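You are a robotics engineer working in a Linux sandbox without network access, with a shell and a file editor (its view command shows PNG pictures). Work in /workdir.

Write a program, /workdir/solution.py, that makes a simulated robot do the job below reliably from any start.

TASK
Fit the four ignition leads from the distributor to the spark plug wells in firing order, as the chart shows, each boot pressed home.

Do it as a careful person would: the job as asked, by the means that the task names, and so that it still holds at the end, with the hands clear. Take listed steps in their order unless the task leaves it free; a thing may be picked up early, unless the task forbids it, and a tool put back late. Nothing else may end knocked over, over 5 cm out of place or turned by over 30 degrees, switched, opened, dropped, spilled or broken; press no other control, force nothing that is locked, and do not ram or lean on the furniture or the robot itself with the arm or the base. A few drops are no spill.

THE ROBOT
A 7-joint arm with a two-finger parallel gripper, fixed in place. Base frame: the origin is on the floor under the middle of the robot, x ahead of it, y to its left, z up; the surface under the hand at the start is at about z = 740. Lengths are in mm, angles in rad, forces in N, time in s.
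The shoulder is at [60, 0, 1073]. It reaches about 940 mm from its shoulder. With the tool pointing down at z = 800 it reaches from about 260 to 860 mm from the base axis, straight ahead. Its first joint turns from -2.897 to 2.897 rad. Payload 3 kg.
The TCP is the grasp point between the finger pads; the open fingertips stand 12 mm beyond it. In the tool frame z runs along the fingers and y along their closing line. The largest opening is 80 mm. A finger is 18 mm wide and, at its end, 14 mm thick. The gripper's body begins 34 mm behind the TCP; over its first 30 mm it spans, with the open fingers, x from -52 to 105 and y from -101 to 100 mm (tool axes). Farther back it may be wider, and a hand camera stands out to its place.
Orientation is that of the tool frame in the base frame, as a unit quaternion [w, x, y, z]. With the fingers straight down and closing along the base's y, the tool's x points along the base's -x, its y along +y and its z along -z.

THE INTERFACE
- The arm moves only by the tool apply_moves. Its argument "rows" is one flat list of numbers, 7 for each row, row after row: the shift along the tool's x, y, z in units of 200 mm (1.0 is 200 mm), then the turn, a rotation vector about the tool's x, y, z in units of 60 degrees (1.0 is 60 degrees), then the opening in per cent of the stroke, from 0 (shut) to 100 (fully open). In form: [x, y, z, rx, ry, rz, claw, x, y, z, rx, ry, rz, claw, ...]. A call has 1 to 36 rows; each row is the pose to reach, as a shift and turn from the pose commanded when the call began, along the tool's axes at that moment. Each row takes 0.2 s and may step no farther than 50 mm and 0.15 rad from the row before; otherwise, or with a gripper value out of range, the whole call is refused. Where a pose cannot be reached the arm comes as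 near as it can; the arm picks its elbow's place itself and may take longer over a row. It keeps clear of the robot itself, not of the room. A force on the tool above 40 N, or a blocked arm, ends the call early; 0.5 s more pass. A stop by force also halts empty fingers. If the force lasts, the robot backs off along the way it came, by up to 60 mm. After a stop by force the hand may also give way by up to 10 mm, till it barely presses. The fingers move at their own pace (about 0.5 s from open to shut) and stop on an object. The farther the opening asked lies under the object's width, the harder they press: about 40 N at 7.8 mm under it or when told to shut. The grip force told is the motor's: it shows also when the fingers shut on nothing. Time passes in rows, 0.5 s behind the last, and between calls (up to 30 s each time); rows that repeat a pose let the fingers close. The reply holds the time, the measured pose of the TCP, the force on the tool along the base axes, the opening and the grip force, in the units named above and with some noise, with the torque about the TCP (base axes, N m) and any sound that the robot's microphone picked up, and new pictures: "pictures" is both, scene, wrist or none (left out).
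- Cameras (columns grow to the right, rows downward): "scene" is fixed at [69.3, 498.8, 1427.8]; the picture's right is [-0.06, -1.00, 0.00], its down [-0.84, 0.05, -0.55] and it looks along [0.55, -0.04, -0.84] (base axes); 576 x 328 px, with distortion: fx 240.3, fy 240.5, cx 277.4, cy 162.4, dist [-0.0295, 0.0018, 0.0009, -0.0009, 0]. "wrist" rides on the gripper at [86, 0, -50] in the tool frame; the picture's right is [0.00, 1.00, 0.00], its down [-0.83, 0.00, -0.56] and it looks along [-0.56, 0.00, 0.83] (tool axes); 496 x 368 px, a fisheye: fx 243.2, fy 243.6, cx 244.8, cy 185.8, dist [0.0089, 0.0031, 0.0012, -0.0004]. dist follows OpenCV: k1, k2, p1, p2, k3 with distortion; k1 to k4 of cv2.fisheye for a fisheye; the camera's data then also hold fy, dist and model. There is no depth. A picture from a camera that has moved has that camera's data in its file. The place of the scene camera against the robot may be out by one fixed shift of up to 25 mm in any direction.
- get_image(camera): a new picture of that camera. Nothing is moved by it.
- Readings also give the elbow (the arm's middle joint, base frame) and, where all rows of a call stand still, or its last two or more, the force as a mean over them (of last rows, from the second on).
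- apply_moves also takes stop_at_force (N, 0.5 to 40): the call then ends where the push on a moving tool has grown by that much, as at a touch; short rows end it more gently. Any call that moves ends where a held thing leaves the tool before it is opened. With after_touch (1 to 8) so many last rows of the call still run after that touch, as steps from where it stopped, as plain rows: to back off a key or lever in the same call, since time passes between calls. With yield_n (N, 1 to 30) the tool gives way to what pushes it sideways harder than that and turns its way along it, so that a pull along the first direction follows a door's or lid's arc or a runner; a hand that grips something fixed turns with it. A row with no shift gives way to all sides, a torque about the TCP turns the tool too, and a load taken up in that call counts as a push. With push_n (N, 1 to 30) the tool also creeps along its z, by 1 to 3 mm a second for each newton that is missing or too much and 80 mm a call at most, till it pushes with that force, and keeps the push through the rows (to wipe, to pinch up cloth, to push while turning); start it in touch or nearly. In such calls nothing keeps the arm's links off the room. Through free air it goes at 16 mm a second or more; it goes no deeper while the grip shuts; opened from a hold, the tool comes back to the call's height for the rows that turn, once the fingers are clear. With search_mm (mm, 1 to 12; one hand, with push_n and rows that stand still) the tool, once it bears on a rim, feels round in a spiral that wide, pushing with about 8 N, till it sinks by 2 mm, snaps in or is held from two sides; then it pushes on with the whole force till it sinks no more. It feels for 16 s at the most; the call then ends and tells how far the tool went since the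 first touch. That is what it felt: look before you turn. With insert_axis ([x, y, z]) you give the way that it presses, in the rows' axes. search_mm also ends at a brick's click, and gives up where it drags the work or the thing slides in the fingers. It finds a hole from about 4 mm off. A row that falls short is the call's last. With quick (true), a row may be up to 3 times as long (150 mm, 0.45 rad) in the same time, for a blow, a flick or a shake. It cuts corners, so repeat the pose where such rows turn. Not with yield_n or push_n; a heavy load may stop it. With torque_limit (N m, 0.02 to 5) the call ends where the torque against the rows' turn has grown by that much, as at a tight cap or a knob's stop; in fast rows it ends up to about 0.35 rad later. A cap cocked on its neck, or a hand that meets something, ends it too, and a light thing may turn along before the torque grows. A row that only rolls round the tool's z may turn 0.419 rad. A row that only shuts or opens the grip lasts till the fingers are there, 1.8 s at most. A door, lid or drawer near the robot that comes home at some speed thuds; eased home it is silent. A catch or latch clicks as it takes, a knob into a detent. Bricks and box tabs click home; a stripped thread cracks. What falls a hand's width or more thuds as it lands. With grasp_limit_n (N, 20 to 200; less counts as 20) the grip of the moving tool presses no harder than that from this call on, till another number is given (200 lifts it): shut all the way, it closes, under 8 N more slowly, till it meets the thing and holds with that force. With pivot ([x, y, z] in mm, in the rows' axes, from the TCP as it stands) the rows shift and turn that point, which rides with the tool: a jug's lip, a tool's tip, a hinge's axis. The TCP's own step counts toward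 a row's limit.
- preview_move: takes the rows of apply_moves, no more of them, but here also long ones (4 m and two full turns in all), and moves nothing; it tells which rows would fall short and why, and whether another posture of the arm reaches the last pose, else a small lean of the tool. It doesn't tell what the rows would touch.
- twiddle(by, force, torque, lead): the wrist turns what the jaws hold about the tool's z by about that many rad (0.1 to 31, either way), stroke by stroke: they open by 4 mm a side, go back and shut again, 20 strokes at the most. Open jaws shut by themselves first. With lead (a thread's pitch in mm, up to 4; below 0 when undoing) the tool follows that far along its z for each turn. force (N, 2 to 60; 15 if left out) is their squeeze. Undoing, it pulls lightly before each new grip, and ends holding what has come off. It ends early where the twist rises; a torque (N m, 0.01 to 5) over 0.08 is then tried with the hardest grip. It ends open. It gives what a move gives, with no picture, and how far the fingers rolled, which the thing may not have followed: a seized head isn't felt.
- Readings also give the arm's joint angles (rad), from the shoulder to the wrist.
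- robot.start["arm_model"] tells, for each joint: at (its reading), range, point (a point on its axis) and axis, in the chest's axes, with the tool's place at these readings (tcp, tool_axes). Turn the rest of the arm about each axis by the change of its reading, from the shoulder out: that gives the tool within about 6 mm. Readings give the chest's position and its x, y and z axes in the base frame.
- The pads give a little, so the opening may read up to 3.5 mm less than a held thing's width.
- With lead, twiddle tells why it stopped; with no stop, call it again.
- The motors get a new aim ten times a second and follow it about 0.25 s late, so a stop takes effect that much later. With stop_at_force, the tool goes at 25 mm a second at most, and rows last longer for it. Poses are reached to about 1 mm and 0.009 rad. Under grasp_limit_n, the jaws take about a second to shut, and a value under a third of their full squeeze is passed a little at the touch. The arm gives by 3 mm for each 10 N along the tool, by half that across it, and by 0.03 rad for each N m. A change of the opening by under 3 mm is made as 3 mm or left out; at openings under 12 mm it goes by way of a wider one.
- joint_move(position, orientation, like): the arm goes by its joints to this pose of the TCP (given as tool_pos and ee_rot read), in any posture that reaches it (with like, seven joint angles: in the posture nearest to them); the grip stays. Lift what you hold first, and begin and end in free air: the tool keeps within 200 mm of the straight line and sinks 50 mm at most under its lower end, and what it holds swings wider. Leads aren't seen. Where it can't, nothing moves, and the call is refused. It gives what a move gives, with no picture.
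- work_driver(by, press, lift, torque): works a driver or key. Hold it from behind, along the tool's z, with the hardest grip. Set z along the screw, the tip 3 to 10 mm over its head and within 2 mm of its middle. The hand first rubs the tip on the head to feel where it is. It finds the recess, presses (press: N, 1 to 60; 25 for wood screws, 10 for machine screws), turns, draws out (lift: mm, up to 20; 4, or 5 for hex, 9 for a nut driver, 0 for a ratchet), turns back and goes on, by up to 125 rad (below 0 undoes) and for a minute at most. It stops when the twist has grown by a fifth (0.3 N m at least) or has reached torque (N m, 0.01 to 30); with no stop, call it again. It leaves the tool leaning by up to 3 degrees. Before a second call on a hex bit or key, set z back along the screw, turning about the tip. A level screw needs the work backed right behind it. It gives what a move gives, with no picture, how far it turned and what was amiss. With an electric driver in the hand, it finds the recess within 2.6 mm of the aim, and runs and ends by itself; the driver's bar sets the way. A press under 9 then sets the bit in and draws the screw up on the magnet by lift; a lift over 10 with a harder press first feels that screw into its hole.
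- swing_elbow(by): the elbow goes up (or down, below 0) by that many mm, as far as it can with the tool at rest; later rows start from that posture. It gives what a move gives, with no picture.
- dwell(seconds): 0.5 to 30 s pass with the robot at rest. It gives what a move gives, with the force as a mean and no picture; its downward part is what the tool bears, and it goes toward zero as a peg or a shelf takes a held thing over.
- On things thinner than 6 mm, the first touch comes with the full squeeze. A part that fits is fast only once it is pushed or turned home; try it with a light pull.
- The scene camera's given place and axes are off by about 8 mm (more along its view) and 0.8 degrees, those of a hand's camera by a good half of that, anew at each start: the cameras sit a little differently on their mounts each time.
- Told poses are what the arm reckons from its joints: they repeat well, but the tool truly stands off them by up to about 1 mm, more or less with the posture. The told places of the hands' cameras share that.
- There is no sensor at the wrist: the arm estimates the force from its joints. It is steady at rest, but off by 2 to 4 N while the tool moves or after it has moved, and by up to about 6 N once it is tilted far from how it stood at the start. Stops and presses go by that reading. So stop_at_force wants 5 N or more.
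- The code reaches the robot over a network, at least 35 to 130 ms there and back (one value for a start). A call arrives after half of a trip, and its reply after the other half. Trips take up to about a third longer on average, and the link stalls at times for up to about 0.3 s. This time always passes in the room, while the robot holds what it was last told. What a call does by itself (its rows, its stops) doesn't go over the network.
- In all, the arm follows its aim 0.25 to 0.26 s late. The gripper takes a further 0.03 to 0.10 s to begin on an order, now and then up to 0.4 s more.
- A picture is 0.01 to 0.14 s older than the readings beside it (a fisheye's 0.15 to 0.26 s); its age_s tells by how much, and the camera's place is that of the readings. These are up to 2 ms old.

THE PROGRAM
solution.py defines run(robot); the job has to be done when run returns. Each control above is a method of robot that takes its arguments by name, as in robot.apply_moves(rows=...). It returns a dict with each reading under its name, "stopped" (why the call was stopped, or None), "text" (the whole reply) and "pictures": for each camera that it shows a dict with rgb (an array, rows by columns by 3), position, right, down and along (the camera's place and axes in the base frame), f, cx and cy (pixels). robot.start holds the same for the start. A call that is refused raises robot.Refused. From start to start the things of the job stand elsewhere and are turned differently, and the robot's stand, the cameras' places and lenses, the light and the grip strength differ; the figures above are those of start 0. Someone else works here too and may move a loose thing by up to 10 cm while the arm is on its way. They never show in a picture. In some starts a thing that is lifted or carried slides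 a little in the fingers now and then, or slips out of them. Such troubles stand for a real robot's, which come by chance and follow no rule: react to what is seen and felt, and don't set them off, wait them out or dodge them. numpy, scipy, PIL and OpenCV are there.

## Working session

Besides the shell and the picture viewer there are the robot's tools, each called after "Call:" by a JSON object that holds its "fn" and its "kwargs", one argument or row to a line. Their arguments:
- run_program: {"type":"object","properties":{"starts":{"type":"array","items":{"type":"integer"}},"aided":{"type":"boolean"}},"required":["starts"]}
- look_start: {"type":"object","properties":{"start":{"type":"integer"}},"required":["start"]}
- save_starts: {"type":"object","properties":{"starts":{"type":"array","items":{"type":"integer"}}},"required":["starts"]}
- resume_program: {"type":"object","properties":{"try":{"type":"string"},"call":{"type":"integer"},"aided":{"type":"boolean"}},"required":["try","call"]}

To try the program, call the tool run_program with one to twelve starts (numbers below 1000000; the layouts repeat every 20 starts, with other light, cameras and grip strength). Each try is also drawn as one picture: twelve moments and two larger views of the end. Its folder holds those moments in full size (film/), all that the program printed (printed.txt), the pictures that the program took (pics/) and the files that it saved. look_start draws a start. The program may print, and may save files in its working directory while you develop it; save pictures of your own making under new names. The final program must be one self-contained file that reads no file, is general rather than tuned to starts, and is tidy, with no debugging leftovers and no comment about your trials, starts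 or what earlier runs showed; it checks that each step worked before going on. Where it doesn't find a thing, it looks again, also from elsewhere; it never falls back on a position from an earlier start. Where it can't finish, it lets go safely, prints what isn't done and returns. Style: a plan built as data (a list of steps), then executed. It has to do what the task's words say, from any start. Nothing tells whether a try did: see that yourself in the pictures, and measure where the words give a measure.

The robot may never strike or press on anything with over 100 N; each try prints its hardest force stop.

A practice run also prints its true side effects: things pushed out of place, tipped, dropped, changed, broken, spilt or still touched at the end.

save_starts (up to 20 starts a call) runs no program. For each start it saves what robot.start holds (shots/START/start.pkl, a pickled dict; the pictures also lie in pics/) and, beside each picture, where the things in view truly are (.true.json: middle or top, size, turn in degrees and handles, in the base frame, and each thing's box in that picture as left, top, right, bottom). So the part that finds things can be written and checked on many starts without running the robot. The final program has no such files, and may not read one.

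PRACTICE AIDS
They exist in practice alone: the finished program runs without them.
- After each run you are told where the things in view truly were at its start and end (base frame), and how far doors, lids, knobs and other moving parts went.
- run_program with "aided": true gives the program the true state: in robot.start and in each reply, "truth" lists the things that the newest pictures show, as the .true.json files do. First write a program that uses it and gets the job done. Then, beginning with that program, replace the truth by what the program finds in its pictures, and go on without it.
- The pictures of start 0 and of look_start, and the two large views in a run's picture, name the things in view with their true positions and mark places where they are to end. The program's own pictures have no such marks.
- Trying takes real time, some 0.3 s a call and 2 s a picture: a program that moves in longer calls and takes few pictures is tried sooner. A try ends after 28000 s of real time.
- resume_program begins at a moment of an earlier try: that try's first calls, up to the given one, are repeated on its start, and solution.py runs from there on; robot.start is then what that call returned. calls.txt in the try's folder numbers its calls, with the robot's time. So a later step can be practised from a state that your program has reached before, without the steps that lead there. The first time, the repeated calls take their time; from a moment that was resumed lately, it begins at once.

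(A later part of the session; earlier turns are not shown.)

Call:
{"fn": "run_program", "kwargs": {
  "starts": [2,10],
  "aided": true
}}

```text
start 2: the program crashed; ended at 437 s after 177 calls; force stops 0; side effects: none; picture: runs/027_start2/film.png
truly, at the start (base frame, mm): ignition lead middle [600.0, 418.0, 744.0]; spark plug boot middle [489.0, 448.0, 749.0], turned -94.0 degrees; distributor boot middle [492.0, 402.0, 748.0], turned -94.0 degrees; ignition lead middle [686.0, 359.0, 744.0]; spark plug boot middle [579.0, 317.0, 749.0], turned -57.0 degrees; distributor boot middle [609.0, 282.0, 748.0], turned -57.0 degrees; ignition lead middle [505.0, -177.0, 751.0]; spark plug boot middle [402.0, -131.0, 749.0], turned -72.0 degrees; distributor boot middle [423.0, -172.0, 748.0], turned -72.0 degrees; ignition lead middle [576.0, -319.0, 744.0]; spark plug boot middle [461.0, -322.0, 749.0], turned -77.0 degrees; distributor boot middle [477.0, -365.0, 748.0], turned -77.0 degrees
truly, at the end (base frame, mm): ignition lead middle [600.0, 418.0, 744.0]; spark plug boot middle [489.0, 448.0, 749.0], turned -94.0 degrees; distributor boot middle [492.0, 402.0, 748.0], turned -94.0 degrees; ignition lead middle [686.0, 359.0, 744.0]; spark plug boot middle [579.0, 317.0, 749.0], turned -57.0 degrees; distributor boot middle [609.0, 282.0, 748.0], turned -57.0 degrees; ignition lead middle [505.0, -177.0, 751.0]; spark plug boot middle [402.0, -131.0, 749.0], turned -72.0 degrees; distributor boot middle [423.0, -172.0, 748.0], turned -72.0 degrees; ignition lead middle [502.0, -352.0, 744.0]; spark plug boot middle [437.0, -254.0, 750.0], turned -130.0 degrees; distributor boot middle [388.0, -324.0, 748.0], turned -117.0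 degrees
gap tails 46 shoulders 47 relaxed True top 9 cost 7 next 3 1 0
gap tails 24 shoulders 18 relaxed True top 10 cost 89 next 3 1 60
gap tails 55 shoulders 56 relaxed True top 9 cost 7 next 3 1 0
gap tails 24 shoulders 18 relaxed True top 11 cost 90 next 3 1 90
gap tails 79 shoulders 87 relaxed True top 8 cost 7 next 3 -1 60
Traceback (most recent call last):
  File "solution.py", line 2318, in run
    move=hand.take(planner.pickups(lead,piece,{h:5*abs(h.axis[2]) for h in holds_at(CABLE,LIFT_ANGLES)}),loose=True)
  File "solution.py", line 1724, in take
    move = self.begin(moves)
  File "solution.py", line 1718, in begin
    raise Trouble("the arm has no way to do it")
<run_path>.Trouble: the arm has no way to do it

start 10: the program crashed; ended at 72 s after 39 calls; force stops 0; side effects: none; picture: runs/027_start10/film.png
truly, at the start (base frame, mm): ignition lead middle [196.0, 769.0, 744.0]; spark plug boot middle [125.0, 679.0, 749.0], turned -27.0 degrees; distributor boot middle [169.0, 664.0, 748.0], turned -27.0 degrees; ignition lead middle [203.0, 520.0, 744.0]; spark plug boot middle [115.0, 449.0, 749.0], turned -44.0 degrees; distributor boot middle [152.0, 421.0, 748.0], turned -44.0 degrees; ignition lead middle [529.0, 190.0, 744.0]; spark plug boot middle [421.0, 148.0, 749.0], turned -57.0 degrees; distributor boot middle [452.0, 113.0, 748.0], turned -57.0 degrees; ignition lead middle [675.0, 90.0, 744.0]; spark plug boot middle [561.0, 74.0, 749.0], turned -71.0 degrees; distributor boot middle [582.0, 33.0, 748.0], turned -71.0 degrees
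truly, at the end (base frame, mm): ignition lead middle [196.0, 769.0, 744.0]; spark plug boot middle [125.0, 679.0, 749.0], turned -27.0 degrees; distributor boot middle [169.0, 664.0, 748.0], turned -27.0 degrees; ignition lead middle [203.0, 520.0, 744.0]; spark plug boot middle [115.0, 449.0, 749.0], turned -44.0 degrees; distributor boot middle [152.0, 421.0, 748.0], turned -44.0 degrees; ignition lead middle [529.0, 190.0, 744.0]; spark plug boot middle [421.0, 148.0, 749.0], turned -57.0 degrees; distributor boot middle [452.0, 113.0, 748.0], turned -57.0 degrees; ignition lead middle [675.0, 90.0, 744.0]; spark plug boot middle [561.0, 74.0, 749.0], turned -71.0 degrees; distributor boot middle [582.0, 33.0, 748.0], turned -71.0 degrees
gap tails 45 shoulders 46 relaxed True top 9 cost 27 next 3 1 0
Traceback (most recent call last):
  File "solution.py", line 2318, in run
    move=hand.take(planner.pickups(lead,piece,{h:5*abs(h.axis[2]) for h in holds_at(CABLE,LIFT_ANGLES)}),loose=True)
  File "solution.py", line 1724, in take
    move = self.begin(moves)
  File "solution.py", line 1718, in begin
    raise Trouble("the arm has no way to do it")
<run_path>.Trouble: the arm has no way to do it
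```

```bash
cd /workdir && wc -l src/*.py && cat build.py && cat src/i_job.py
```

```text
    99 src/a_head.py
   129 src/b_view.py
   187 src/c_engine.py
   378 src/d_leads.py
   134 src/e_room.py
   214 src/f_arm.py
   451 src/g_plan.py
    62 src/g_touch.py
   236 src/h1_hand.py
   174 src/h2_scout.py
   194 src/i_job.py
  2258 total
"""python build.py [dev|final] [extra files...]: joins src/ into solution.py (or lib.py for offline use)"""
import sys,glob,re
mode=sys.argv[1]; extra=sys.argv[2:]
text=''.join(open(f).read() for f in sorted(glob.glob('/workdir/src/*.py')))
if mode=='final':
    text=''.join(l for l in text.splitlines(True) if not l.rstrip().endswith('# DEV'))
else:
    text+='\n'+open('/workdir/dev/hooks.py').read()+''.join('\n'+open(f).read() for f in extra)
open('/workdir/lib.py' if mode=='lib' else '/workdir/solution.py','w').write(text.rstrip()+'\n')


# ---------------------------------------------------------------- the job

ATTEMPTS = 16


class Job:
    def __init__(self, robot):
        self.arm, self.room = Arm(robot), Room()
        self.hand = Hand(self.arm, self.room)
        self.scout, self.planner = Scout(self.hand), self.hand.planner
        self.put_down = None  # how to be rid of what is held, should its step fail

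    def fetch(self, number):
        """Lift a loose lead by its plug boot in a hold for this well; one that lies badly is laid out first."""
        room, hand, planner = self.room, self.hand, self.planner
        self.put_down = hand.lay_down
        for choosy in (True, True, False):
            views = self.scout.survey_table()
            holds = {lead: {} if choosy and not lead.is_relaxed else planner.well_holds(number, lead) for lead in room.loose}
            choices = [(lead, move) for lead in room.loose for move in planner.liftings(lead, holds[lead])[:1]]
            note("  choices", [(round(move.cost), round(room.burial(lead))) for lead, move in choices])  # DEV
            if not choices:
                raise Trouble("no lead can be taken")
            lead, move = min(choices, key=lambda choice: choice[1].cost + room.burial(choice[0]) - 45 * choice[0].huddling)
            self.scout.study(lead, move.path[0][0], views)
            move = hand.take(planner.liftings(lead, holds[lead]), loose=True)
            room.loose.remove(lead)
            hand.carry(move.path[1:])
            place, axes = move.path[0]
            if move.held in holds[lead]:
                hand.hoist()
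                return lead, axes @ hand_side(move.held.axis)
            self.arm.photo("scene"); note_hang(self.arm)  # DEV
            hand.lay_down(sweep=50 * np.sign((lead.line.mean(0) - place) @ axes[:, 1]) * (move.held.kind is CABLE))
        raise Trouble("no lead comes to lie well")

    def bring_lead(self, number):
        """Put a loose lead's plug boot into its well, with the other boot standing on the cover beside it."""
        hand, seat = self.hand, self.room.seats[number, PLUG]
        lead, up = self.fetch(number)
        move = hand.begin(self.planner.deliveries(number, [hand.held], lead, up))
        note("  landing", self.room.engine.local(move.landing))  # DEV
        hand.carry(move.path[:-1])
        hand.find_mouth(seat)
        self.room.fitted[number] = Lead({PIN: standing_at(PIN, move.landing)})
        self.finish(number, PLUG, move)

    def move_free_end(self, number, kind):
        """Do the best that can be done for the free boot of a lead whose other boot is seated."""
        lead, seats = self.room.fitted[number], self.room.seats
        boot, anchor = lead.boots.get(kind), lead.boots[other_kind(kind)]
        hopeful = boot and lead.grasps[kind] < 3 + lead.grasps[CABLE]
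        transfers = self.planner.transfers(lead, boot, seats[number, kind], anchor) if hopeful else []
        awkward = least_cost(transfers) > 90 and lead.grasps[CABLE] < 3
        rightings = self.planner.rightings(lead, anchor, seats[number, PLUG]) if awkward else []
        note("  NB costs", least_cost(transfers), least_cost(rightings))  # DEV
        if least_cost(rightings) + 40 < min(least_cost(transfers), 260):
            self.stand_up(lead, kind, rightings)
        elif least_cost(transfers) < 220:
            self.transfer(number, kind, transfers)
        else:
            self.take_out(number, anchor)

    def carry_over(self, lead, moves):
        """Take a part of a half-fitted lead and carry it till just before the end of one of these moves."""
        lead.grasps[moves[0].held.kind] += 1
        move = self.hand.take(moves)
        self.put_down = partial(self.hand.put_back, move)
        self.hand.carry(move.path[1:-1], stop_at_force=TUG_FORCE)
        self.arm.photo("scene")  # DEV
        return move

    def transfer(self, number, kind, moves):
        move = self.carry_over(self.room.fitted[number], moves)
        self.hand.find_mouth(self.room.seats[number, kind])
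        self.finish(number, kind, move)

    def stand_up(self, lead, kind, moves):
        move = self.carry_over(lead, moves)
        self.hand.set_down(move.path[-1])
        lead.boots[kind] = standing_at(kind, move.landing)
        lead.line = arch(*lead.boots.values())
        self.arm.photo(); self.arm.photo("scene")  # DEV
        self.put_down = None
        self.hand.let_go()

    def take_out(self, number, anchor):
        """Pull a lead whose free end can't be got at out of its seat, and lay it out on the table anew."""
        hand = self.hand
        self.put_down = None
        place, axes = hand.take(self.planner.pickups(self.room.fitted[number], anchor, standing_holds(anchor.kind))).path[0]
        self.arm.travel([(place + (anchor.kind.tip_length + 5) * UP, axes)], step=3)
        del self.room.fitted[number]
        self.put_down = hand.lay_down
        hand.lay_down()

    def press_again(self, number):
        """Press those boots of a lead that stand in their seats but are not home."""
        room, lead = self.room, self.room.fitted[number]
        for kind, boot in lead.boots.items():
            if room.is_entered(number, kind) and not room.is_home(number, kind):
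                lead.presses[kind] += 1
                self.finish(number, kind, self.hand.take(self.planner.pressings(lead, boot, room.seats[number, kind])))

    def finish(self, number, kind, move):
        """Press the held boot, which has entered its seat, home and let it go."""
        lead, seat = self.room.fitted[number], self.room.seats[number, kind]
        self.put_down = None
        if not self.room.is_entered(number, kind):
            lead.line = arch(seat, lead.boots[other_kind(kind)])
        lead.boots[kind] = seat.raised(HOME_WITHIN)
        if self.hand.press_home(seat, move.held):
            lead.boots[kind] = seat
            self.room.missed.clear()
        self.hand.let_go()

    def seat_boot(self, number, kind):
        """See to it that one boot of the lead with this number is home."""
        room = self.room
        if number in room.fitted or self.arm.heard["pop"] > self.scout.pops:
            self.scout.watch_leads()
        if number not in room.fitted:
            self.bring_lead(number)
        elif room.is_entered(number, kind) or not room.is_home(number, other_kind(kind)):
            self.press_again(number)
        else:
            self.move_free_end(number, kind)
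        if not room.is_home(number, kind):
            raise Trouble("the boot is not home yet")

    def check_boots(self):
        self.scout.watch_leads()
        for key in self.room.seats:
            if not self.room.is_home(*key):
                self.seat_boot(*key)
                raise Trouble("a boot had come loose")

    def stand_clear(self):
        shoulder = self.arm.kinematics.shoulder
        bearing = azimuth_of(self.room.engine.origin - shoulder)
        self.hand.reach((at_height(shoulder + 380 * level(bearing), self.room.table + HIGH + 60), lean(bearing, 0)))

    def recover(self):
        """Put down what is held and get the fingers clear."""
        for _ in range(3):
            with suppress(Trouble, self.arm.robot.Refused):
                if self.arm.holding and self.put_down:
                    self.put_down()
                break
        with suppress(Trouble, self.arm.robot.Refused):
            if self.hand.engaged:
                self.hand.let_go()

    def attempt(self, step):
        """Carry out a step, again and a little differently where it goes wrong; True if it worked."""
        for count in range(ATTEMPTS):
            self.hand.repeating = count > 0
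            TAG[0] = step.goal; note("STEP", step.goal, count, self.arm.reading["t"])  # DEV
            try:
                step.action(*step.arguments)
                return True
            except (Trouble, self.arm.robot.Refused) as trouble:
                print(f"{step.goal}: {trouble}")
                note("  TROUBLE", trouble); self.arm.photo(); self.arm.photo("scene")  # DEV
                self.recover()
        return False


@dataclass
class Step:
    goal: str
    action: Callable
    arguments: tuple = ()


def make_plan(job):
    plan = [Step("find the engine", job.scout.find_engine),
            Step("measure the wells and towers", job.scout.measure_engine),
            Step("read the chart", job.scout.read_wiring)]
    for number, ordinal in enumerate(("first", "second", "third", "fourth")):
        plan += [Step(f"seat the {ordinal} lead's {kind.name}", job.seat_boot, (number, kind)) for kind in (PLUG, PIN)]
    return plan + [Step("check all boots", job.check_boots), Step("stand clear", job.stand_clear)]


def run(robot):
    job = Job(robot)
    plan = make_plan(job)
    for index, step in enumerate(plan):
        if not job.attempt(step):
            print("Not done:", "; ".join(left.goal for left in plan[index:]))
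            return
    print("All four leads are fitted.")
```

```bash
cd /workdir && cat src/a_head.py src/g_plan.py
```

```text
"""Fit four ignition leads between the distributor and the spark plug wells.

Lengths are in mm and angles in rad, in the robot's base frame unless a name says otherwise.
The engine frame has its origin on the valve cover midway between the wells; u runs from
well 1 to well 4 and v toward the distributor.
"""
from collections import Counter
from collections.abc import Callable
from contextlib import suppress
from dataclasses import dataclass, field, replace
from functools import cached_property, partial
from itertools import permutations, product

import cv2
import numpy as np
from scipy import ndimage
from scipy.optimize import least_squares
from scipy.spatial import cKDTree
from scipy.spatial.transform import Rotation

DEG = np.pi / 180
UP = np.array([0.0, 0.0, 1.0])

TABLE_Z = 740.0
TABLE_COLOUR = np.array([86.0, 100.0, 77.0])
COVER_HEIGHT = 70.0
WELLS = np.array([[u, 0.0, 0.0] for u in (-123, -41, 41, 123)])
TOWERS = np.array([[20, 98, 26.4], [-20, 98, 26.4], [-20, 138, 26.4], [20, 138, 26.4]])  # clockwise
CHART_LEAN = 28 * DEG
CHART_TOWERS = np.array([[26, 148], [-26, 148], [-26, 200], [26, 200]])  # across and up its face, clockwise


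class Trouble(Exception):
    """A step did not work."""


# ---------------------------------------------------------------- geometry

def unit(v):
    v = np.asarray(v, float)
    return v / np.maximum(np.linalg.norm(v, axis=-1, keepdims=True), 1e-12)


def norm(v):
    return np.linalg.norm(v, axis=-1)


def wrap(angle):
    return (angle + np.pi) % (2 * np.pi) - np.pi


def level(azimuth):
    """The level unit vector with this azimuth."""
    return np.stack([np.cos(azimuth), np.sin(azimuth), np.zeros_like(azimuth)], -1)


def azimuth_of(v):
    return np.arctan2(v[..., 1], v[..., 0])


def turn(rotvec):
    return Rotation.from_rotvec(rotvec).as_matrix()


def rotvec_of(matrix):
    return Rotation.from_matrix(matrix).as_rotvec()


def swing(a, b):
    """The rotation vector of the shortest turn that takes direction a to direction b."""
    axis = np.cross(a, b)
    return unit(axis) * np.arctan2(norm(axis), np.sum(a * b, -1))[..., None]


def across(axis):
    """Two unit vectors at right angles to this axis and to each other."""
    first = unit(np.cross(axis, np.where(np.abs(axis[..., 2:]) < 0.9, UP, [1.0, 0, 0])))
    return first, np.cross(axis, first)


def lean(heading, tilt):
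    """Tool axes with the fingers tilted from straight down toward the heading, the camera behind."""
    z = np.sin(tilt) * level(heading) - np.cos(tilt) * UP
    x = -np.cos(tilt) * level(heading) - np.sin(tilt) * UP
    return np.stack([x, np.cross(z, x), z], -1)


def lattice(*ticks):
    """All combinations of these coordinates, one in each row."""
    return np.stack(np.meshgrid(*ticks, indexing="ij"), -1).reshape(-1, len(ticks)).astype(float)


def span(low, high, step):
    return np.linspace(low, high, int(round((high - low) / step)) + 1)


def ramp(x, zero, one):
    return np.clip((x - zero) / (one - zero), 0, 1)


# ---------------------------------------------------------------- planning moves

HIGH = 375.0  # a height of the TCP over the table that clears the chart and the fitted leads
LANE = 560.0  # and one at which a carried lead clears them, too
GRIP_BACK = 19.0  # the fingers take a boot this far behind its shoulder
APPROACH = 60.0  # how far the open hand comes in on the table
SHORT_APPROACH = 32.0  # and among the arched cables
LEAST_PLAY = 7.0  # the open jaws are at least this much wider than what they take
WELL_ANGLES = (40, 45, -70, -80)  # between fingers and boot: holds that suit both the table and the wells
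LIFT_ANGLES = (90, -90, 70, -70, 55, 110, -110, -125, -140)
LIFT_STEPS = (3, 9, 15, 19)  # from either end of a cable's line: where a lead may be lifted by its cable
STANDING_ANGLES = {50: 0, 40: 3, 60: 2, 30: 30, -40: 25, -50: 15, -60: 10, -75: 10}  # and their prices


def stacked(paths):
    return np.array([[pose[0] for pose in path] for path in paths]), np.array([[pose[1] for pose in path] for path in paths])


def held_boot(kind, angle, offset):
    """A boot in the tool frame: at an angle to the fingers, its axis this far toward their tips."""
    axis = np.array([np.sin(angle), 0, np.cos(angle)])
    return Boot(kind, GRIP_BACK * axis - offset * hand_side(axis), axis)


def holds_at(kind, angles):
    return [held_boot(kind, angle * DEG, offset) for angle in angles for offset in ((4, 10) if kind is CABLE else (2, 7.3))]


def standing_holds(kind):
    """The holds for a boot that stands, each with its price."""
    return {held: price for angle, price in STANDING_ANGLES.items() for held in holds_at(kind, [angle])}


def hand_side(axis):
    """The direction, in the tool frame, from a held boot's axis to the hand."""
    return np.sign(axis[0]) * unit([axis[2], 0, -axis[0]])


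def way_out(held):
    """The direction, in the tool frame, in which the open hand leaves a boot."""
    return unit(hand_side(held.axis) - UP)


def loop_side(held, side):
    """The direction, in the tool frame, from a held plug boot to its lead's other boot."""
    return side * np.sign(held.axis[0]) * np.array([0, 1, 0])


def hang_of(held, side):
    """Where, in the tool frame, a lead's other boot hangs beside a plug boot that is held upright."""
    return 47 * loop_side(held, side) - 3 * hand_side(held.axis)


def poses_round(held, boot, step):
    """Tool poses all round a boot's axis in which it would sit in the hand as held does."""
    first, second = across(boot.axis)
    rolls = np.arange(0, 360, step)[:, None] * DEG
    closing = np.cos(rolls) * first + np.sin(rolls) * second
    outer = np.stack(np.broadcast_arrays(boot.axis, closing, np.cross(boot.axis, closing)), -1)
    axes = outer @ np.array([held.axis, [0, 1, 0], np.cross(held.axis, [0, 1, 0])])
    return boot.shoulder - axes @ held.shoulder, axes


def aligned(axes, held, boot):
    """The tool pose, turned least from these axes, that puts the held boot where this boot is."""
    axes = turn(swing(axes @ held.axis, boot.axis)) @ axes
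    return boot.shoulder - axes @ held.shoulder, axes


def swept(distance, places, axes, parts, way):
    """The clearance at these poses and at three more along a way from each."""
    return np.array([clearance(distance, places + share * way, axes, parts) for share in (0, 0.25, 0.6, 1)])


def at_height(place, height):
    return np.append(place[:2], height)


def shortfall(gap, wanted):
    return np.maximum(wanted - gap, 0)


@dataclass
class Option:
    """One way to hold a boot at one end of a move."""
    held: Boot
    pose: tuple
    cost: float
    opening: float = 0

    def drawn_back(self, distance):
        """The pose with the open hand so far off the boot."""
        return self.pose[0] + distance * self.pose[1] @ way_out(self.held), self.pose[1]

    @property
    def hover(self):
        """The pose with the boot's tip just over its seat."""
        return self.pose[0] + UP * (self.held.kind.tip_length + 8), self.pose[1]

    def is_like(self, other):
        return self.held is other.held and np.sum(self.pose[1] * other.pose[1]) > 2.95 and norm(self.pose[0] - other.pose[0]) < 40


@dataclass
class Move:
    """A planned path of the hand with a boot, the open hand's way in to its start, and the posture to begin in."""
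    held: Boot
    path: list
    cost: float
    way_in: list = field(default_factory=list)
    opening: float = 0
    joints: np.ndarray = None
    landing: np.ndarray = None  # where the lead's free boot comes to stand

    @property
    def poses(self):
        return self.way_in + self.path


def least_cost(moves):
    return min((move.cost for move in moves), default=np.inf)


class Planner:
    def __init__(self, arm, room):
        self.arm, self.room, self.kinematics = arm, room, arm.kinematics

    def within_reach(self, options, limit=500):
        """The cheapest options that the arm reaches, dearer where it has to strain."""
        options = sorted(options, key=lambda option: option.cost)[:limit]
        if not options:
            return []
        _, ease = self.kinematics.postures(*stacked([[option.pose] for option in options]), STANCES[:5])
        return [replace(option, cost=option.cost + 30 * shortfall(room, 0.2)) for option, room in zip(options, ease) if room > 0.08]

    def grasps(self, lead, boot, holds):
        """The ways to take a boot in these holds, which are given with a price each."""
        room = self.room
        fingers, body = hand_balls(2 * boot.kind.radius + LEAST_PLAY)
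        hand, shutting = np.concatenate([fingers, body]), np.concatenate([fingers, hand_balls(0)[0]])
        cable = lead.cable_balls()
        boots, others, own = room.boot_distance(but=boot), room.cable_distance(but=lead), ball_distance([cable])
        stray = ball_distance([cable[norm(np.cross(cable[:, :3] - boot.shoulder, boot.axis)) > 9]])
        options = []
        for held, price in holds.items():
            places, axes = poses_round(held, boot, 7.5)
            way = APPROACH * axes @ way_out(held)
            body_gap, finger_gap = (swept(room.solid_distance, places, axes, part, way).min(0) for part in (body, fingers))
            free = (body_gap > 3) & (finger_gap > 0.8)
            places, axes, way = places[free], axes[free], way[free]
            spare = np.clip(swept(boots, places, axes, fingers, way).min(0) - 2, 0, 3)
            cost = (price + norm(held.at(-GRIP_BACK)) / 2 + shortfall(body_gap[free], 8) + 5 * shortfall(finger_gap[free], 2.5)
                    + 8 * shortfall(swept(boots, places, axes, hand, way).min(0), 3) + shortfall(spare, 3)
                    + 1.5 * shortfall(swept(own, places, axes, hand, way), 3).sum(0)
                    + 0.35 * shortfall(swept(others, places + way / 3, axes, body, 120 * UP), 5).sum(0)
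                    + sum(6 * shortfall(clearance(distance, places, axes, shutting), 2) for distance in (boots, others, stray))
                    + sum((norm(places - missed[0]) < 25) * (15 + 30 * (axes[..., 2] @ missed[1][:, 2] > 0.8)) for missed in room.missed))
            options += [Option(held, pose, total, 2 * (boot.kind.radius + more) + LEAST_PLAY)
                        for *pose, total, more in zip(places, axes, cost, spare)]
        return self.within_reach(options)

    def seatings(self, seat, holds, lead=None, boot=None):
        """The ways to hold a boot, in these holds, as it goes down into its seat."""
        room = self.room
        fingers, body = hand_balls(2 * seat.kind.radius + 6)
        hand = np.concatenate([fingers, body])
        boots, cables = room.boot_distance(but=boot), room.cable_distance(but=lead)
        options = []
        for held in holds:
            places, axes = poses_round(held, seat, 7.5)
            way = 40 * axes @ way_out(held)
            gap = clearance(room.solid_distance, places, axes, body)
            cost = (shortfall(gap, 15) + shortfall(clearance(room.solid_distance, places + way, axes, body), 5) / 4
                    + 8 * shortfall(clearance(boots, places, axes, hand), 4)
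                    + 0.25 * shortfall(swept(cables, places, axes, hand, 110 * UP), 8).sum(0))
            options += [Option(held, pose, price) for *pose, price, free in zip(places, axes, cost, gap > 4) if free]
        return self.within_reach(options)

    def through(self, *poses):
        """A path through these poses with knots close together."""
        path = [poses[0]]
        for start, goal in zip(poses, poses[1:]):
            length = norm(goal[0] - start[0]) / 35 + norm(rotvec_of(start[1].T @ goal[1])) / 0.25
            path += self.kinematics.arc(start, goal, np.linspace(0, 1, int(length) + 2)[1:])
        return path

    def workable(self, moves):
        """Those moves that the arm can go through, each with its posture, the best first."""
        if not moves:
            return []
        longest = max(len(move.poses) for move in moves)
        places, axes = stacked([move.poses + move.path[-1:] * (longest - len(move.poses)) for move in moves])
        for move, *path, posture, ease in zip(moves, places, axes, *self.kinematics.postures(places, axes)):
            free = clearance(self.room.solid_distance, *path, hand_balls(0)[1]).min() > 3
            move.joints = posture
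            move.cost += 80 * shortfall(ease, 0.2) if ease > 0.08 and free else np.inf
        return sorted((move for move in moves if np.isfinite(move.cost)), key=lambda move: move.cost)

    def aloft(self, pose):
        """A pose high over this one, with the fingers down, and drawn toward the engine if it is far out."""
        place, axes = pose
        way = np.linspace(place, self.room.engine.world([0, -90, 0]), 30)
        near = np.append(norm((way - self.kinematics.shoulder)[:-1, :2]) < 660, True)
        return at_height(way[near.argmax()], self.room.table + HIGH), turn(swing(axes[:, 2], -UP)) @ axes

    def in_lane(self, pose):
        """A pose on the bearing of this one, high in front of the engine: there a hanging lead catches on nothing."""
        shoulder = self.kinematics.shoulder
        reach = np.clip(norm((self.room.sockets - shoulder)[:, :2]).min() - 100, 380, 560)
        return at_height(shoulder + reach * level(azimuth_of(pose[0] - shoulder)), self.room.table + LANE), self.aloft(pose)[1]

    def way_down(self, grasp, drop):
        """The open hand's way to a boot. Among the cables it comes from above, lest the fingers thread a loop."""
        if grasp.pose[0][2] < self.room.table + 30:
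            return [grasp.drawn_back(APPROACH)]
        place, axes = grasp.drawn_back(SHORT_APPROACH)
        return self.through(self.aloft((place, axes)), (place + drop * UP, axes), (place, axes))

    def pickups(self, lead, boot, holds):
        """Moves that lift a lead by a boot."""
        grasps = sorted(self.grasps(lead, boot, holds), key=lambda grasp: grasp.cost)[:16]
        return self.workable([Move(grasp.held, self.through(grasp.pose, grasp.hover, self.aloft(grasp.pose)), grasp.cost,
                                   self.way_down(grasp, 30), grasp.opening) for grasp in grasps])

    def layings(self, held, start, sweep):
        """Moves that lay a lifted lead on a free part of the table, where it is easy to take.

        The hand comes down from so far along its y as sweep says, which spreads a loop that hangs straight down.
        """
        room, shoulder, moves = self.room, self.kinematics.shoulder, []
        cases = lattice(span(-600, 600, 25), span(-250, 200, 25), span(-50, 50, 25) * DEG)
        spots = room.engine.world(cases * [1, 1, 0]) + (held.kind.radius + 1 - COVER_HEIGHT) * UP
        frames = np.column_stack([spots, azimuth_of(spots - shoulder) + cases[:, 2]])
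        lead_area = placed(frames, lattice((-45, 0, 45), span(-30, 190, 44), [0]))
        hand_area = placed(frames, lattice((-105, 0, 105), span(-20, 140, 40), [45]))
        others = np.minimum(room.boot_distance()(lead_area), room.cable_distance()(lead_area))
< truncated lines 337-347 >
...        moves.append(Move(held, path + [end.pose], end.cost))
        return self.workable(moves)

    def standing_places(self, seat):
        """Places on the cover where a lead's free boot can stand beside this seat, and the cost of each."""
        room = self.room
        local = lattice(span(-140, 140, 4), span(-28, 28, 4), [0])
        spots = room.engine.world(local)
        apart = norm((spots - seat.shoulder)[:, :2])
        column = spots[:, None] + span(30, 180, 30)[:, None] * UP
        others = ball_distance([boot.balls() for key, boot in room.seats.items() if room.is_home(*key)])
        cost = (shortfall(apart, 51) + shortfall(56, apart) + 0.7 * shortfall(others(spots + 20 * UP), 29)
                + 0.15 * shortfall(room.cable_distance()(column), 20).sum(1) + 0.1 * np.abs(local[:, 1])
                + 0.3 * shortfall(norm(local[:, None] - WELLS).min(1), 14) + 0.6 * shortfall(16, np.abs(local[:, 1])))
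        return spots[cost < cost.min() + 25], cost[cost < cost.min() + 25]

    def landings(self, number, holds, lead):
        """Ways to seat a lead's plug boot, each with a place for the other boot, which hangs beside it.

        The nearer that side is to the lead's tower, the less the cable is twisted in the end.
        A boot that huddles against the plug boot can only be taken from its own side.
        """
        seat, tower = (self.room.seats[number, kind] for kind in (PLUG, PIN))
        spots, costs = self.standing_places(seat)
        approaches = np.array([(azimuth_of(-way.pose[1][:, 2]), way.cost) for way in self.seatings(seat, holds_at(PLUG, [50]))] or [(0, 0)])
        options = []
        for seating in self.seatings(seat, holds):
            hang = hang_of(seating.held, lead.side)
            beside, huddled = azimuth_of(np.array([hang, hang - 35 * hand_side(seating.held.axis)]) @ seating.pose[1].T)
            cost = (costs + 30 * shortfall(0.05, np.abs(wrap(azimuth_of(spots - seat.shoulder) - beside)))
                    + 6 * abs(wrap(azimuth_of(tower.shoulder - seat.shoulder) - beside))
                    + lead.huddling * np.min(approaches[:, 1] + 60 * shortfall(0.2, np.abs(wrap(approaches[:, 0] - huddled)))))
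            options.append((replace(seating, cost=seating.cost + cost.min()), spots[cost.argmin()]))
        return sorted(options, key=lambda pair: pair[0].cost)

    def deliveries(self, number, holds, lead, up=UP):
        """Moves that bring a lifted plug boot to its well, and set its other boot down beside it on the way.

        The lead is given as it lay, and up as the side it was taken from. A bent one is tilted to hang as usual.
        """
        moves = []
        for seating, spot in self.landings(number, holds, lead):
            held, axes = seating.held, seating.pose[1]
            if sum(move.held is held for move in moves) >= 30:
                continue
            usual, toward_hand = unit(0.3 * loop_side(held, lead.side) - held.axis), hand_side(held.axis)
            tilt = swing(lead.bulk(up) @ [held.axis, np.cross(held.axis, toward_hand), toward_hand], usual)
            for share, tilted_early, price in ((1, False, 0), (1, True, 6), (0.5, False, 15)):
                tilted = axes @ turn(share * tilt)
                over = spot - axes @ hang_of(held, lead.side) - tilted @ held.tip
                before = over + 45 * axes @ toward_hand
                descent = at_height(before, self.room.table + HIGH), before + 150 * UP, over + 90 * UP, over + 12 * UP
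                start, down = self.in_lane((before, axes))
                path = self.through((start, tilted if tilted_early else down), *((place, tilted) for place in descent), seating.hover)
                moves.append(Move(held, path + [seating.pose], seating.cost + price, landing=spot))
        return self.workable(moves)

    def well_holds(self, number, lead):
        """The holds in which a loose lead's plug boot can go into this well, each with its price."""
        moves = self.deliveries(number, holds_at(PLUG, WELL_ANGLES), lead) if PLUG in lead.boots else []
        return {move.held: move.cost - moves[0].cost + 8 * (move.held.axis[0] < 0) for move in reversed(moves)}

    def liftings(self, lead, well_holds):
        """Moves that lift a loose lead, the best first: in a hold for the well or, at a price, in any other."""
        moves = self.pickups(lead, lead.boots[PLUG], well_holds) if well_holds else []
        for boot in [*lead.boots.values(), *lead.cable_pieces(LIFT_STEPS, 1), *lead.cable_pieces(LIFT_STEPS, -1)]:
            price = {PLUG: 35, PIN: 50, CABLE: 80}[boot.kind]
            if all(move.cost > price + 10 for move in moves):
                moves += self.pickups(lead, boot, {held: price + 5 * abs(held.axis[2]) for held in holds_at(boot.kind, LIFT_ANGLES)})
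        return sorted(moves, key=lambda move: move.cost)

    def tethered_paths(self, grasp, seating, anchor, sweep, upright):
        """Ways of a boot to its seat, each with a price: round its anchor by this sweep, as high as its cable lets it."""
        (start, start_axes), (end, end_axes) = grasp.pose, seating.pose
        top = 55 + max([end[2]] + [lead.line[:, 2].max() for lead in self.room.leads if anchor not in lead.boots.values()])
        first, chord = ((place - anchor.tail) * [1, 1, 0] for place in (start, end))
        tether = 180 if grasp.held.kind is CABLE else 275
        for detour, beyond in product((0, 70, -70), (0, 45)):
            via = 0.7 * chord + detour * unit(np.cross(UP, chord))
            angles = azimuth_of(first) + span(0.25, 0.75, 0.25) * (sweep + wrap(azimuth_of(via) - azimuth_of(chord)))
            track = np.array([first, *max(norm(first), 60) * level(angles), via, chord + beyond * end_axes @ hand_side(grasp.held.axis)])
            progress = np.cumsum(np.append(0, norm(np.diff(track, axis=0)) / 100 + np.abs(wrap(np.diff(azimuth_of(track))))))
            rises = np.minimum(0.855 * np.sqrt(np.maximum(tether ** 2 - norm(track) ** 2, 73 ** 2)), top - anchor.tail[2])
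            turns = [turn(upright * swing(axes[:, 2], -UP)) @ axes
                     for _, axes in self.kinematics.arc(grasp.pose, seating.pose, progress / progress[-1])]
            way = self.through(grasp.pose, (start + 40 * UP, start_axes), *zip(anchor.tail + track + rises[:, None] * UP, turns),
                               (seating.hover[0] + 20 * UP, end_axes), seating.hover)
            yield way + [seating.pose], (abs(detour) + beyond) / 25 + 2 * upright

    def winding(self, options, anchor):
        """For each option: the wrist's heading, and how far round from straight ahead the cable's fixed end lies."""
        places, axes = (array[:, 0] for array in stacked([[option.pose] for option in options]))
        bearing, _, _, heading = self.kinematics.polar(places, axes).T[:4]
        facing = bearing + heading + np.pi * (options[0].held.axis[0] < 0)
        return facing, wrap(azimuth_of(anchor.tail - places) - facing)

    def pairings(self, grasps, seatings, anchor):
        """The best pairs of a grasp and a seating in one hold, each with its cost and its sweep round the anchor.

        It costs more where the cable has to go round the hand or is left twisted.
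        """
        (facing, aside), (end_facing, end_aside) = self.winding(grasps, anchor), self.winding(seatings, anchor)
        sweep = wrap((end_facing + end_aside)[None] - (facing + aside)[:, None])
        sweep = np.array([sweep, sweep - 2 * np.pi * np.sign(sweep)])
        spin = end_facing[None] - facing[:, None]
        cost = (np.add.outer([option.cost for option in grasps], [option.cost for option in seatings])
                + 25 * (shortfall(1.7, np.abs(aside))[:, None] + shortfall(1.5, np.abs(aside[:, None] + sweep - spin)))
                + 4 * np.abs(spin) + 2 * np.abs(sweep))
        return [(cost[way, i, j], grasps[i], seatings[j], sweep[way, i, j]) for way, i, j in np.argwhere(cost < cost.min() + 40)]

    def transfers(self, lead, boot, seat, anchor):
        """Moves that take a boot to its seat while the lead's other boot, the anchor, is seated."""
        holds = standing_holds(boot.kind)
        grasps = self.grasps(lead, boot, holds)
        seatings = self.seatings(seat, {grasp.held: None for grasp in grasps}, lead, boot)
        note("   options", len(grasps), min([g.cost for g in grasps] + [999]), len(seatings), min([g.cost for g in seatings] + [999]))  # DEV
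        pairs = []
        for held in holds:
            starts, ends = ([option for option in options if option.held is held] for options in (grasps, seatings))
            chosen = []
            for pair in sorted(self.pairings(starts, ends, anchor), key=lambda pair: pair[0]) if starts and ends else ():
                if len(chosen) < 10 and not any(pair[1].is_like(other[1]) and pair[2].is_like(other[2]) for other in chosen):
                    chosen.append(pair)
            pairs += chosen
        boots, cables = self.room.boot_distance(but=boot), self.room.cable_distance(but=lead)
        moves = []
        for (cost, grasp, end, sweep), upright in product(sorted(pairs, key=lambda pair: pair[0])[:60], (0, 1)):
            parts = np.concatenate([*hand_balls(2 * boot.kind.radius), grasp.held.balls()])
            ways = []
            for path, price in self.tethered_paths(grasp, end, anchor, sweep, upright):
                places, axes = (array[0] for array in stacked([path[1:-1]]))
                price += sum(weight * shortfall(clearance(distance, places, axes, parts), 3).sum()
                             for distance, weight in ((boots, 3), (cables, 0.2)))
                ways.append((path, cost + price))
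            moves.append(Move(grasp.held, *min(ways, key=lambda way: way[1]), self.way_down(grasp, 40 if upright else 130), grasp.opening))
        return self.workable(moves)

    def rightings(self, lead, anchor, well):
        """Moves that lift a lead's free boot by its cable and stand it on the cover beside this well."""
        spots, costs = self.standing_places(well)
        end, length = lead.line[-1], BOOT_BACK + other_kind(anchor.kind).tip_length
        spot = spots[np.argmin(costs + norm(spots - end) / 8 + np.abs(self.room.engine.local(spots)[:, 1]) / 2)]
        others, moves = self.room.cable_distance(but=lead), []
        for piece in lead.cable_pieces((1, 4, 7), -1):
            if others(piece.at(-GRIP_BACK)) > 8 and least_cost(moves) > 30:
                goal = Boot(CABLE, spot + (norm(piece.shoulder - end) + length) * UP, -UP)
                moves += [replace(move, landing=spot) for move in self.transfers(lead, piece, goal, anchor)]
        return sorted(moves, key=lambda move: move.cost)

    def pressings(self, lead, boot, seat):
        """Moves that take a boot that stands in its seat's mouth and press it down."""
        grasps = sorted(self.grasps(lead, boot, standing_holds(boot.kind)), key=lambda grasp: grasp.cost)[:60]
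        return self.workable([Move(grasp.held, [grasp.pose, aligned(grasp.pose[1], grasp.held, seat)], grasp.cost,
                                   self.way_down(grasp, 60), grasp.opening) for grasp in grasps])

    def route_gap(self, route):
        """The least gap between anything and the hand, its load or the forearm, on straight ways between postures."""
        joints = np.concatenate([np.linspace(a, b, 4 + int(np.abs(b - a).max() / 0.04)) for a, b in zip(route, route[1:])])
        places, axes, points, _ = self.kinematics.forward(joints)
        distance = self.room.any_distance()
        hand = np.concatenate(hand_balls(self.arm.opening))
        to_column = norm((carried(places, axes, hand) - self.kinematics.shoulder)[..., :2]) - hand[:, 3] - 110
        to_load = min(places[:, 2].min() - self.room.table - LANE + 130, 15 + distance(places - 250 * UP).min() / 4)
        return min(clearance(distance, places, axes, hand).min(), to_column.min(), to_load if self.arm.holding else np.inf,
                   distance(np.linspace(points[:, 3], points[:, 5], 5)).min() - 75,
                   norm(points[:, 3, :2] - self.kinematics.mast).min() - 90)

    def routes(self, goal):
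        """Ways through free air to a posture, as lists of postures, the best first."""
        kinematics, start = self.kinematics, self.arm.joints
        ends = np.array([start, goal])
        places, axes, _, _ = kinematics.forward(ends)
        bearing, reach, _, heading = kinematics.polar(places, axes).T[:4]
        above = kinematics.shoulder * [1, 1, 0] + np.clip(reach, 400, 660)[:, None] * level(bearing)
        above[:, 2] = np.maximum(places[:, 2], self.room.table + HIGH)
        raised = kinematics.solve(above, axes, ends)[0]
        plain = kinematics.postures(above[:, None] + 30 * UP, lean(bearing + np.clip(heading, -1.6, 3.1), 0)[:, None], STANCES[:1])[0]
        routes = [[goal], [raised[1], goal], [raised[0], goal], [*raised, goal], [raised[0], *plain, raised[1], goal],
                  [raised[0], *kinematics.upright(ends), raised[1], goal]]
        way = stacked([kinematics.arc(*zip(above, axes), (0.25, 0.5, 0.75))])
        between, error = kinematics.solve(way[0][0], way[1][0], np.linspace(*raised, 5)[1:-1])
        if kinematics.ease(between, error).min() > 0.05:
            routes.append([raised[0], *between, raised[1], goal])
        wanted = min(30, self.route_gap([start, start]) - 2, self.route_gap([goal, goal]) - 2)
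        return sorted(routes, key=lambda route: shortfall(self.route_gap([start] + route), wanted) + 0.1 * len(route))

    def viewpoints(self, target, eye, axes=None):
        """Poses, each with its posture, that show a target from as near to this eye point as may be."""
        bearing = azimuth_of(eye - self.kinematics.shoulder)
        angles = lattice(span(-100, 180, 20) * DEG, span(-50, 30, 10) * DEG) if axes is None else np.zeros((1, 2))
        axes = lean(bearing + angles[:, 0], angles[:, 1:]) if axes is None else axes[None]
        shifts = lattice((0, -50, -100, -160, -230, 60, 130), (0, 40, 90, 150, -50)) @ np.array([level(bearing), UP])
        eyes, axes = np.repeat(eye + shifts, len(axes), 0), np.tile(axes, (len(shifts), 1, 1))
        places = eyes - axes @ CAMERA_PLACE
        askew = np.arccos(np.clip(np.sum(unit(target - eyes) * (axes @ CAMERA_SIGHT), 1), -1, 1))
        cost = np.add.outer(norm(shifts) / 100, np.abs(angles + [0, 0.3]) @ [0.2, 0.2]).ravel() + 3 * askew ** 2
        cost += shortfall(clearance(self.room.any_distance(), places, axes, np.concatenate(hand_balls(80))), 25)
        cost += shortfall(norm((places - 150 * axes[..., 2] - self.kinematics.shoulder)[:, :2]), 290) / 20
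        for batch in np.array_split(np.argsort(cost), 1 + len(cost) // 60):
            joints, ease = self.kinematics.postures(places[batch, None], axes[batch, None], STANCES[:3])
            for index, posture in zip(batch[ease > 0.15], joints[ease > 0.15]):
                if cost[index] < 8:
                    yield (places[index], axes[index]), posture
```

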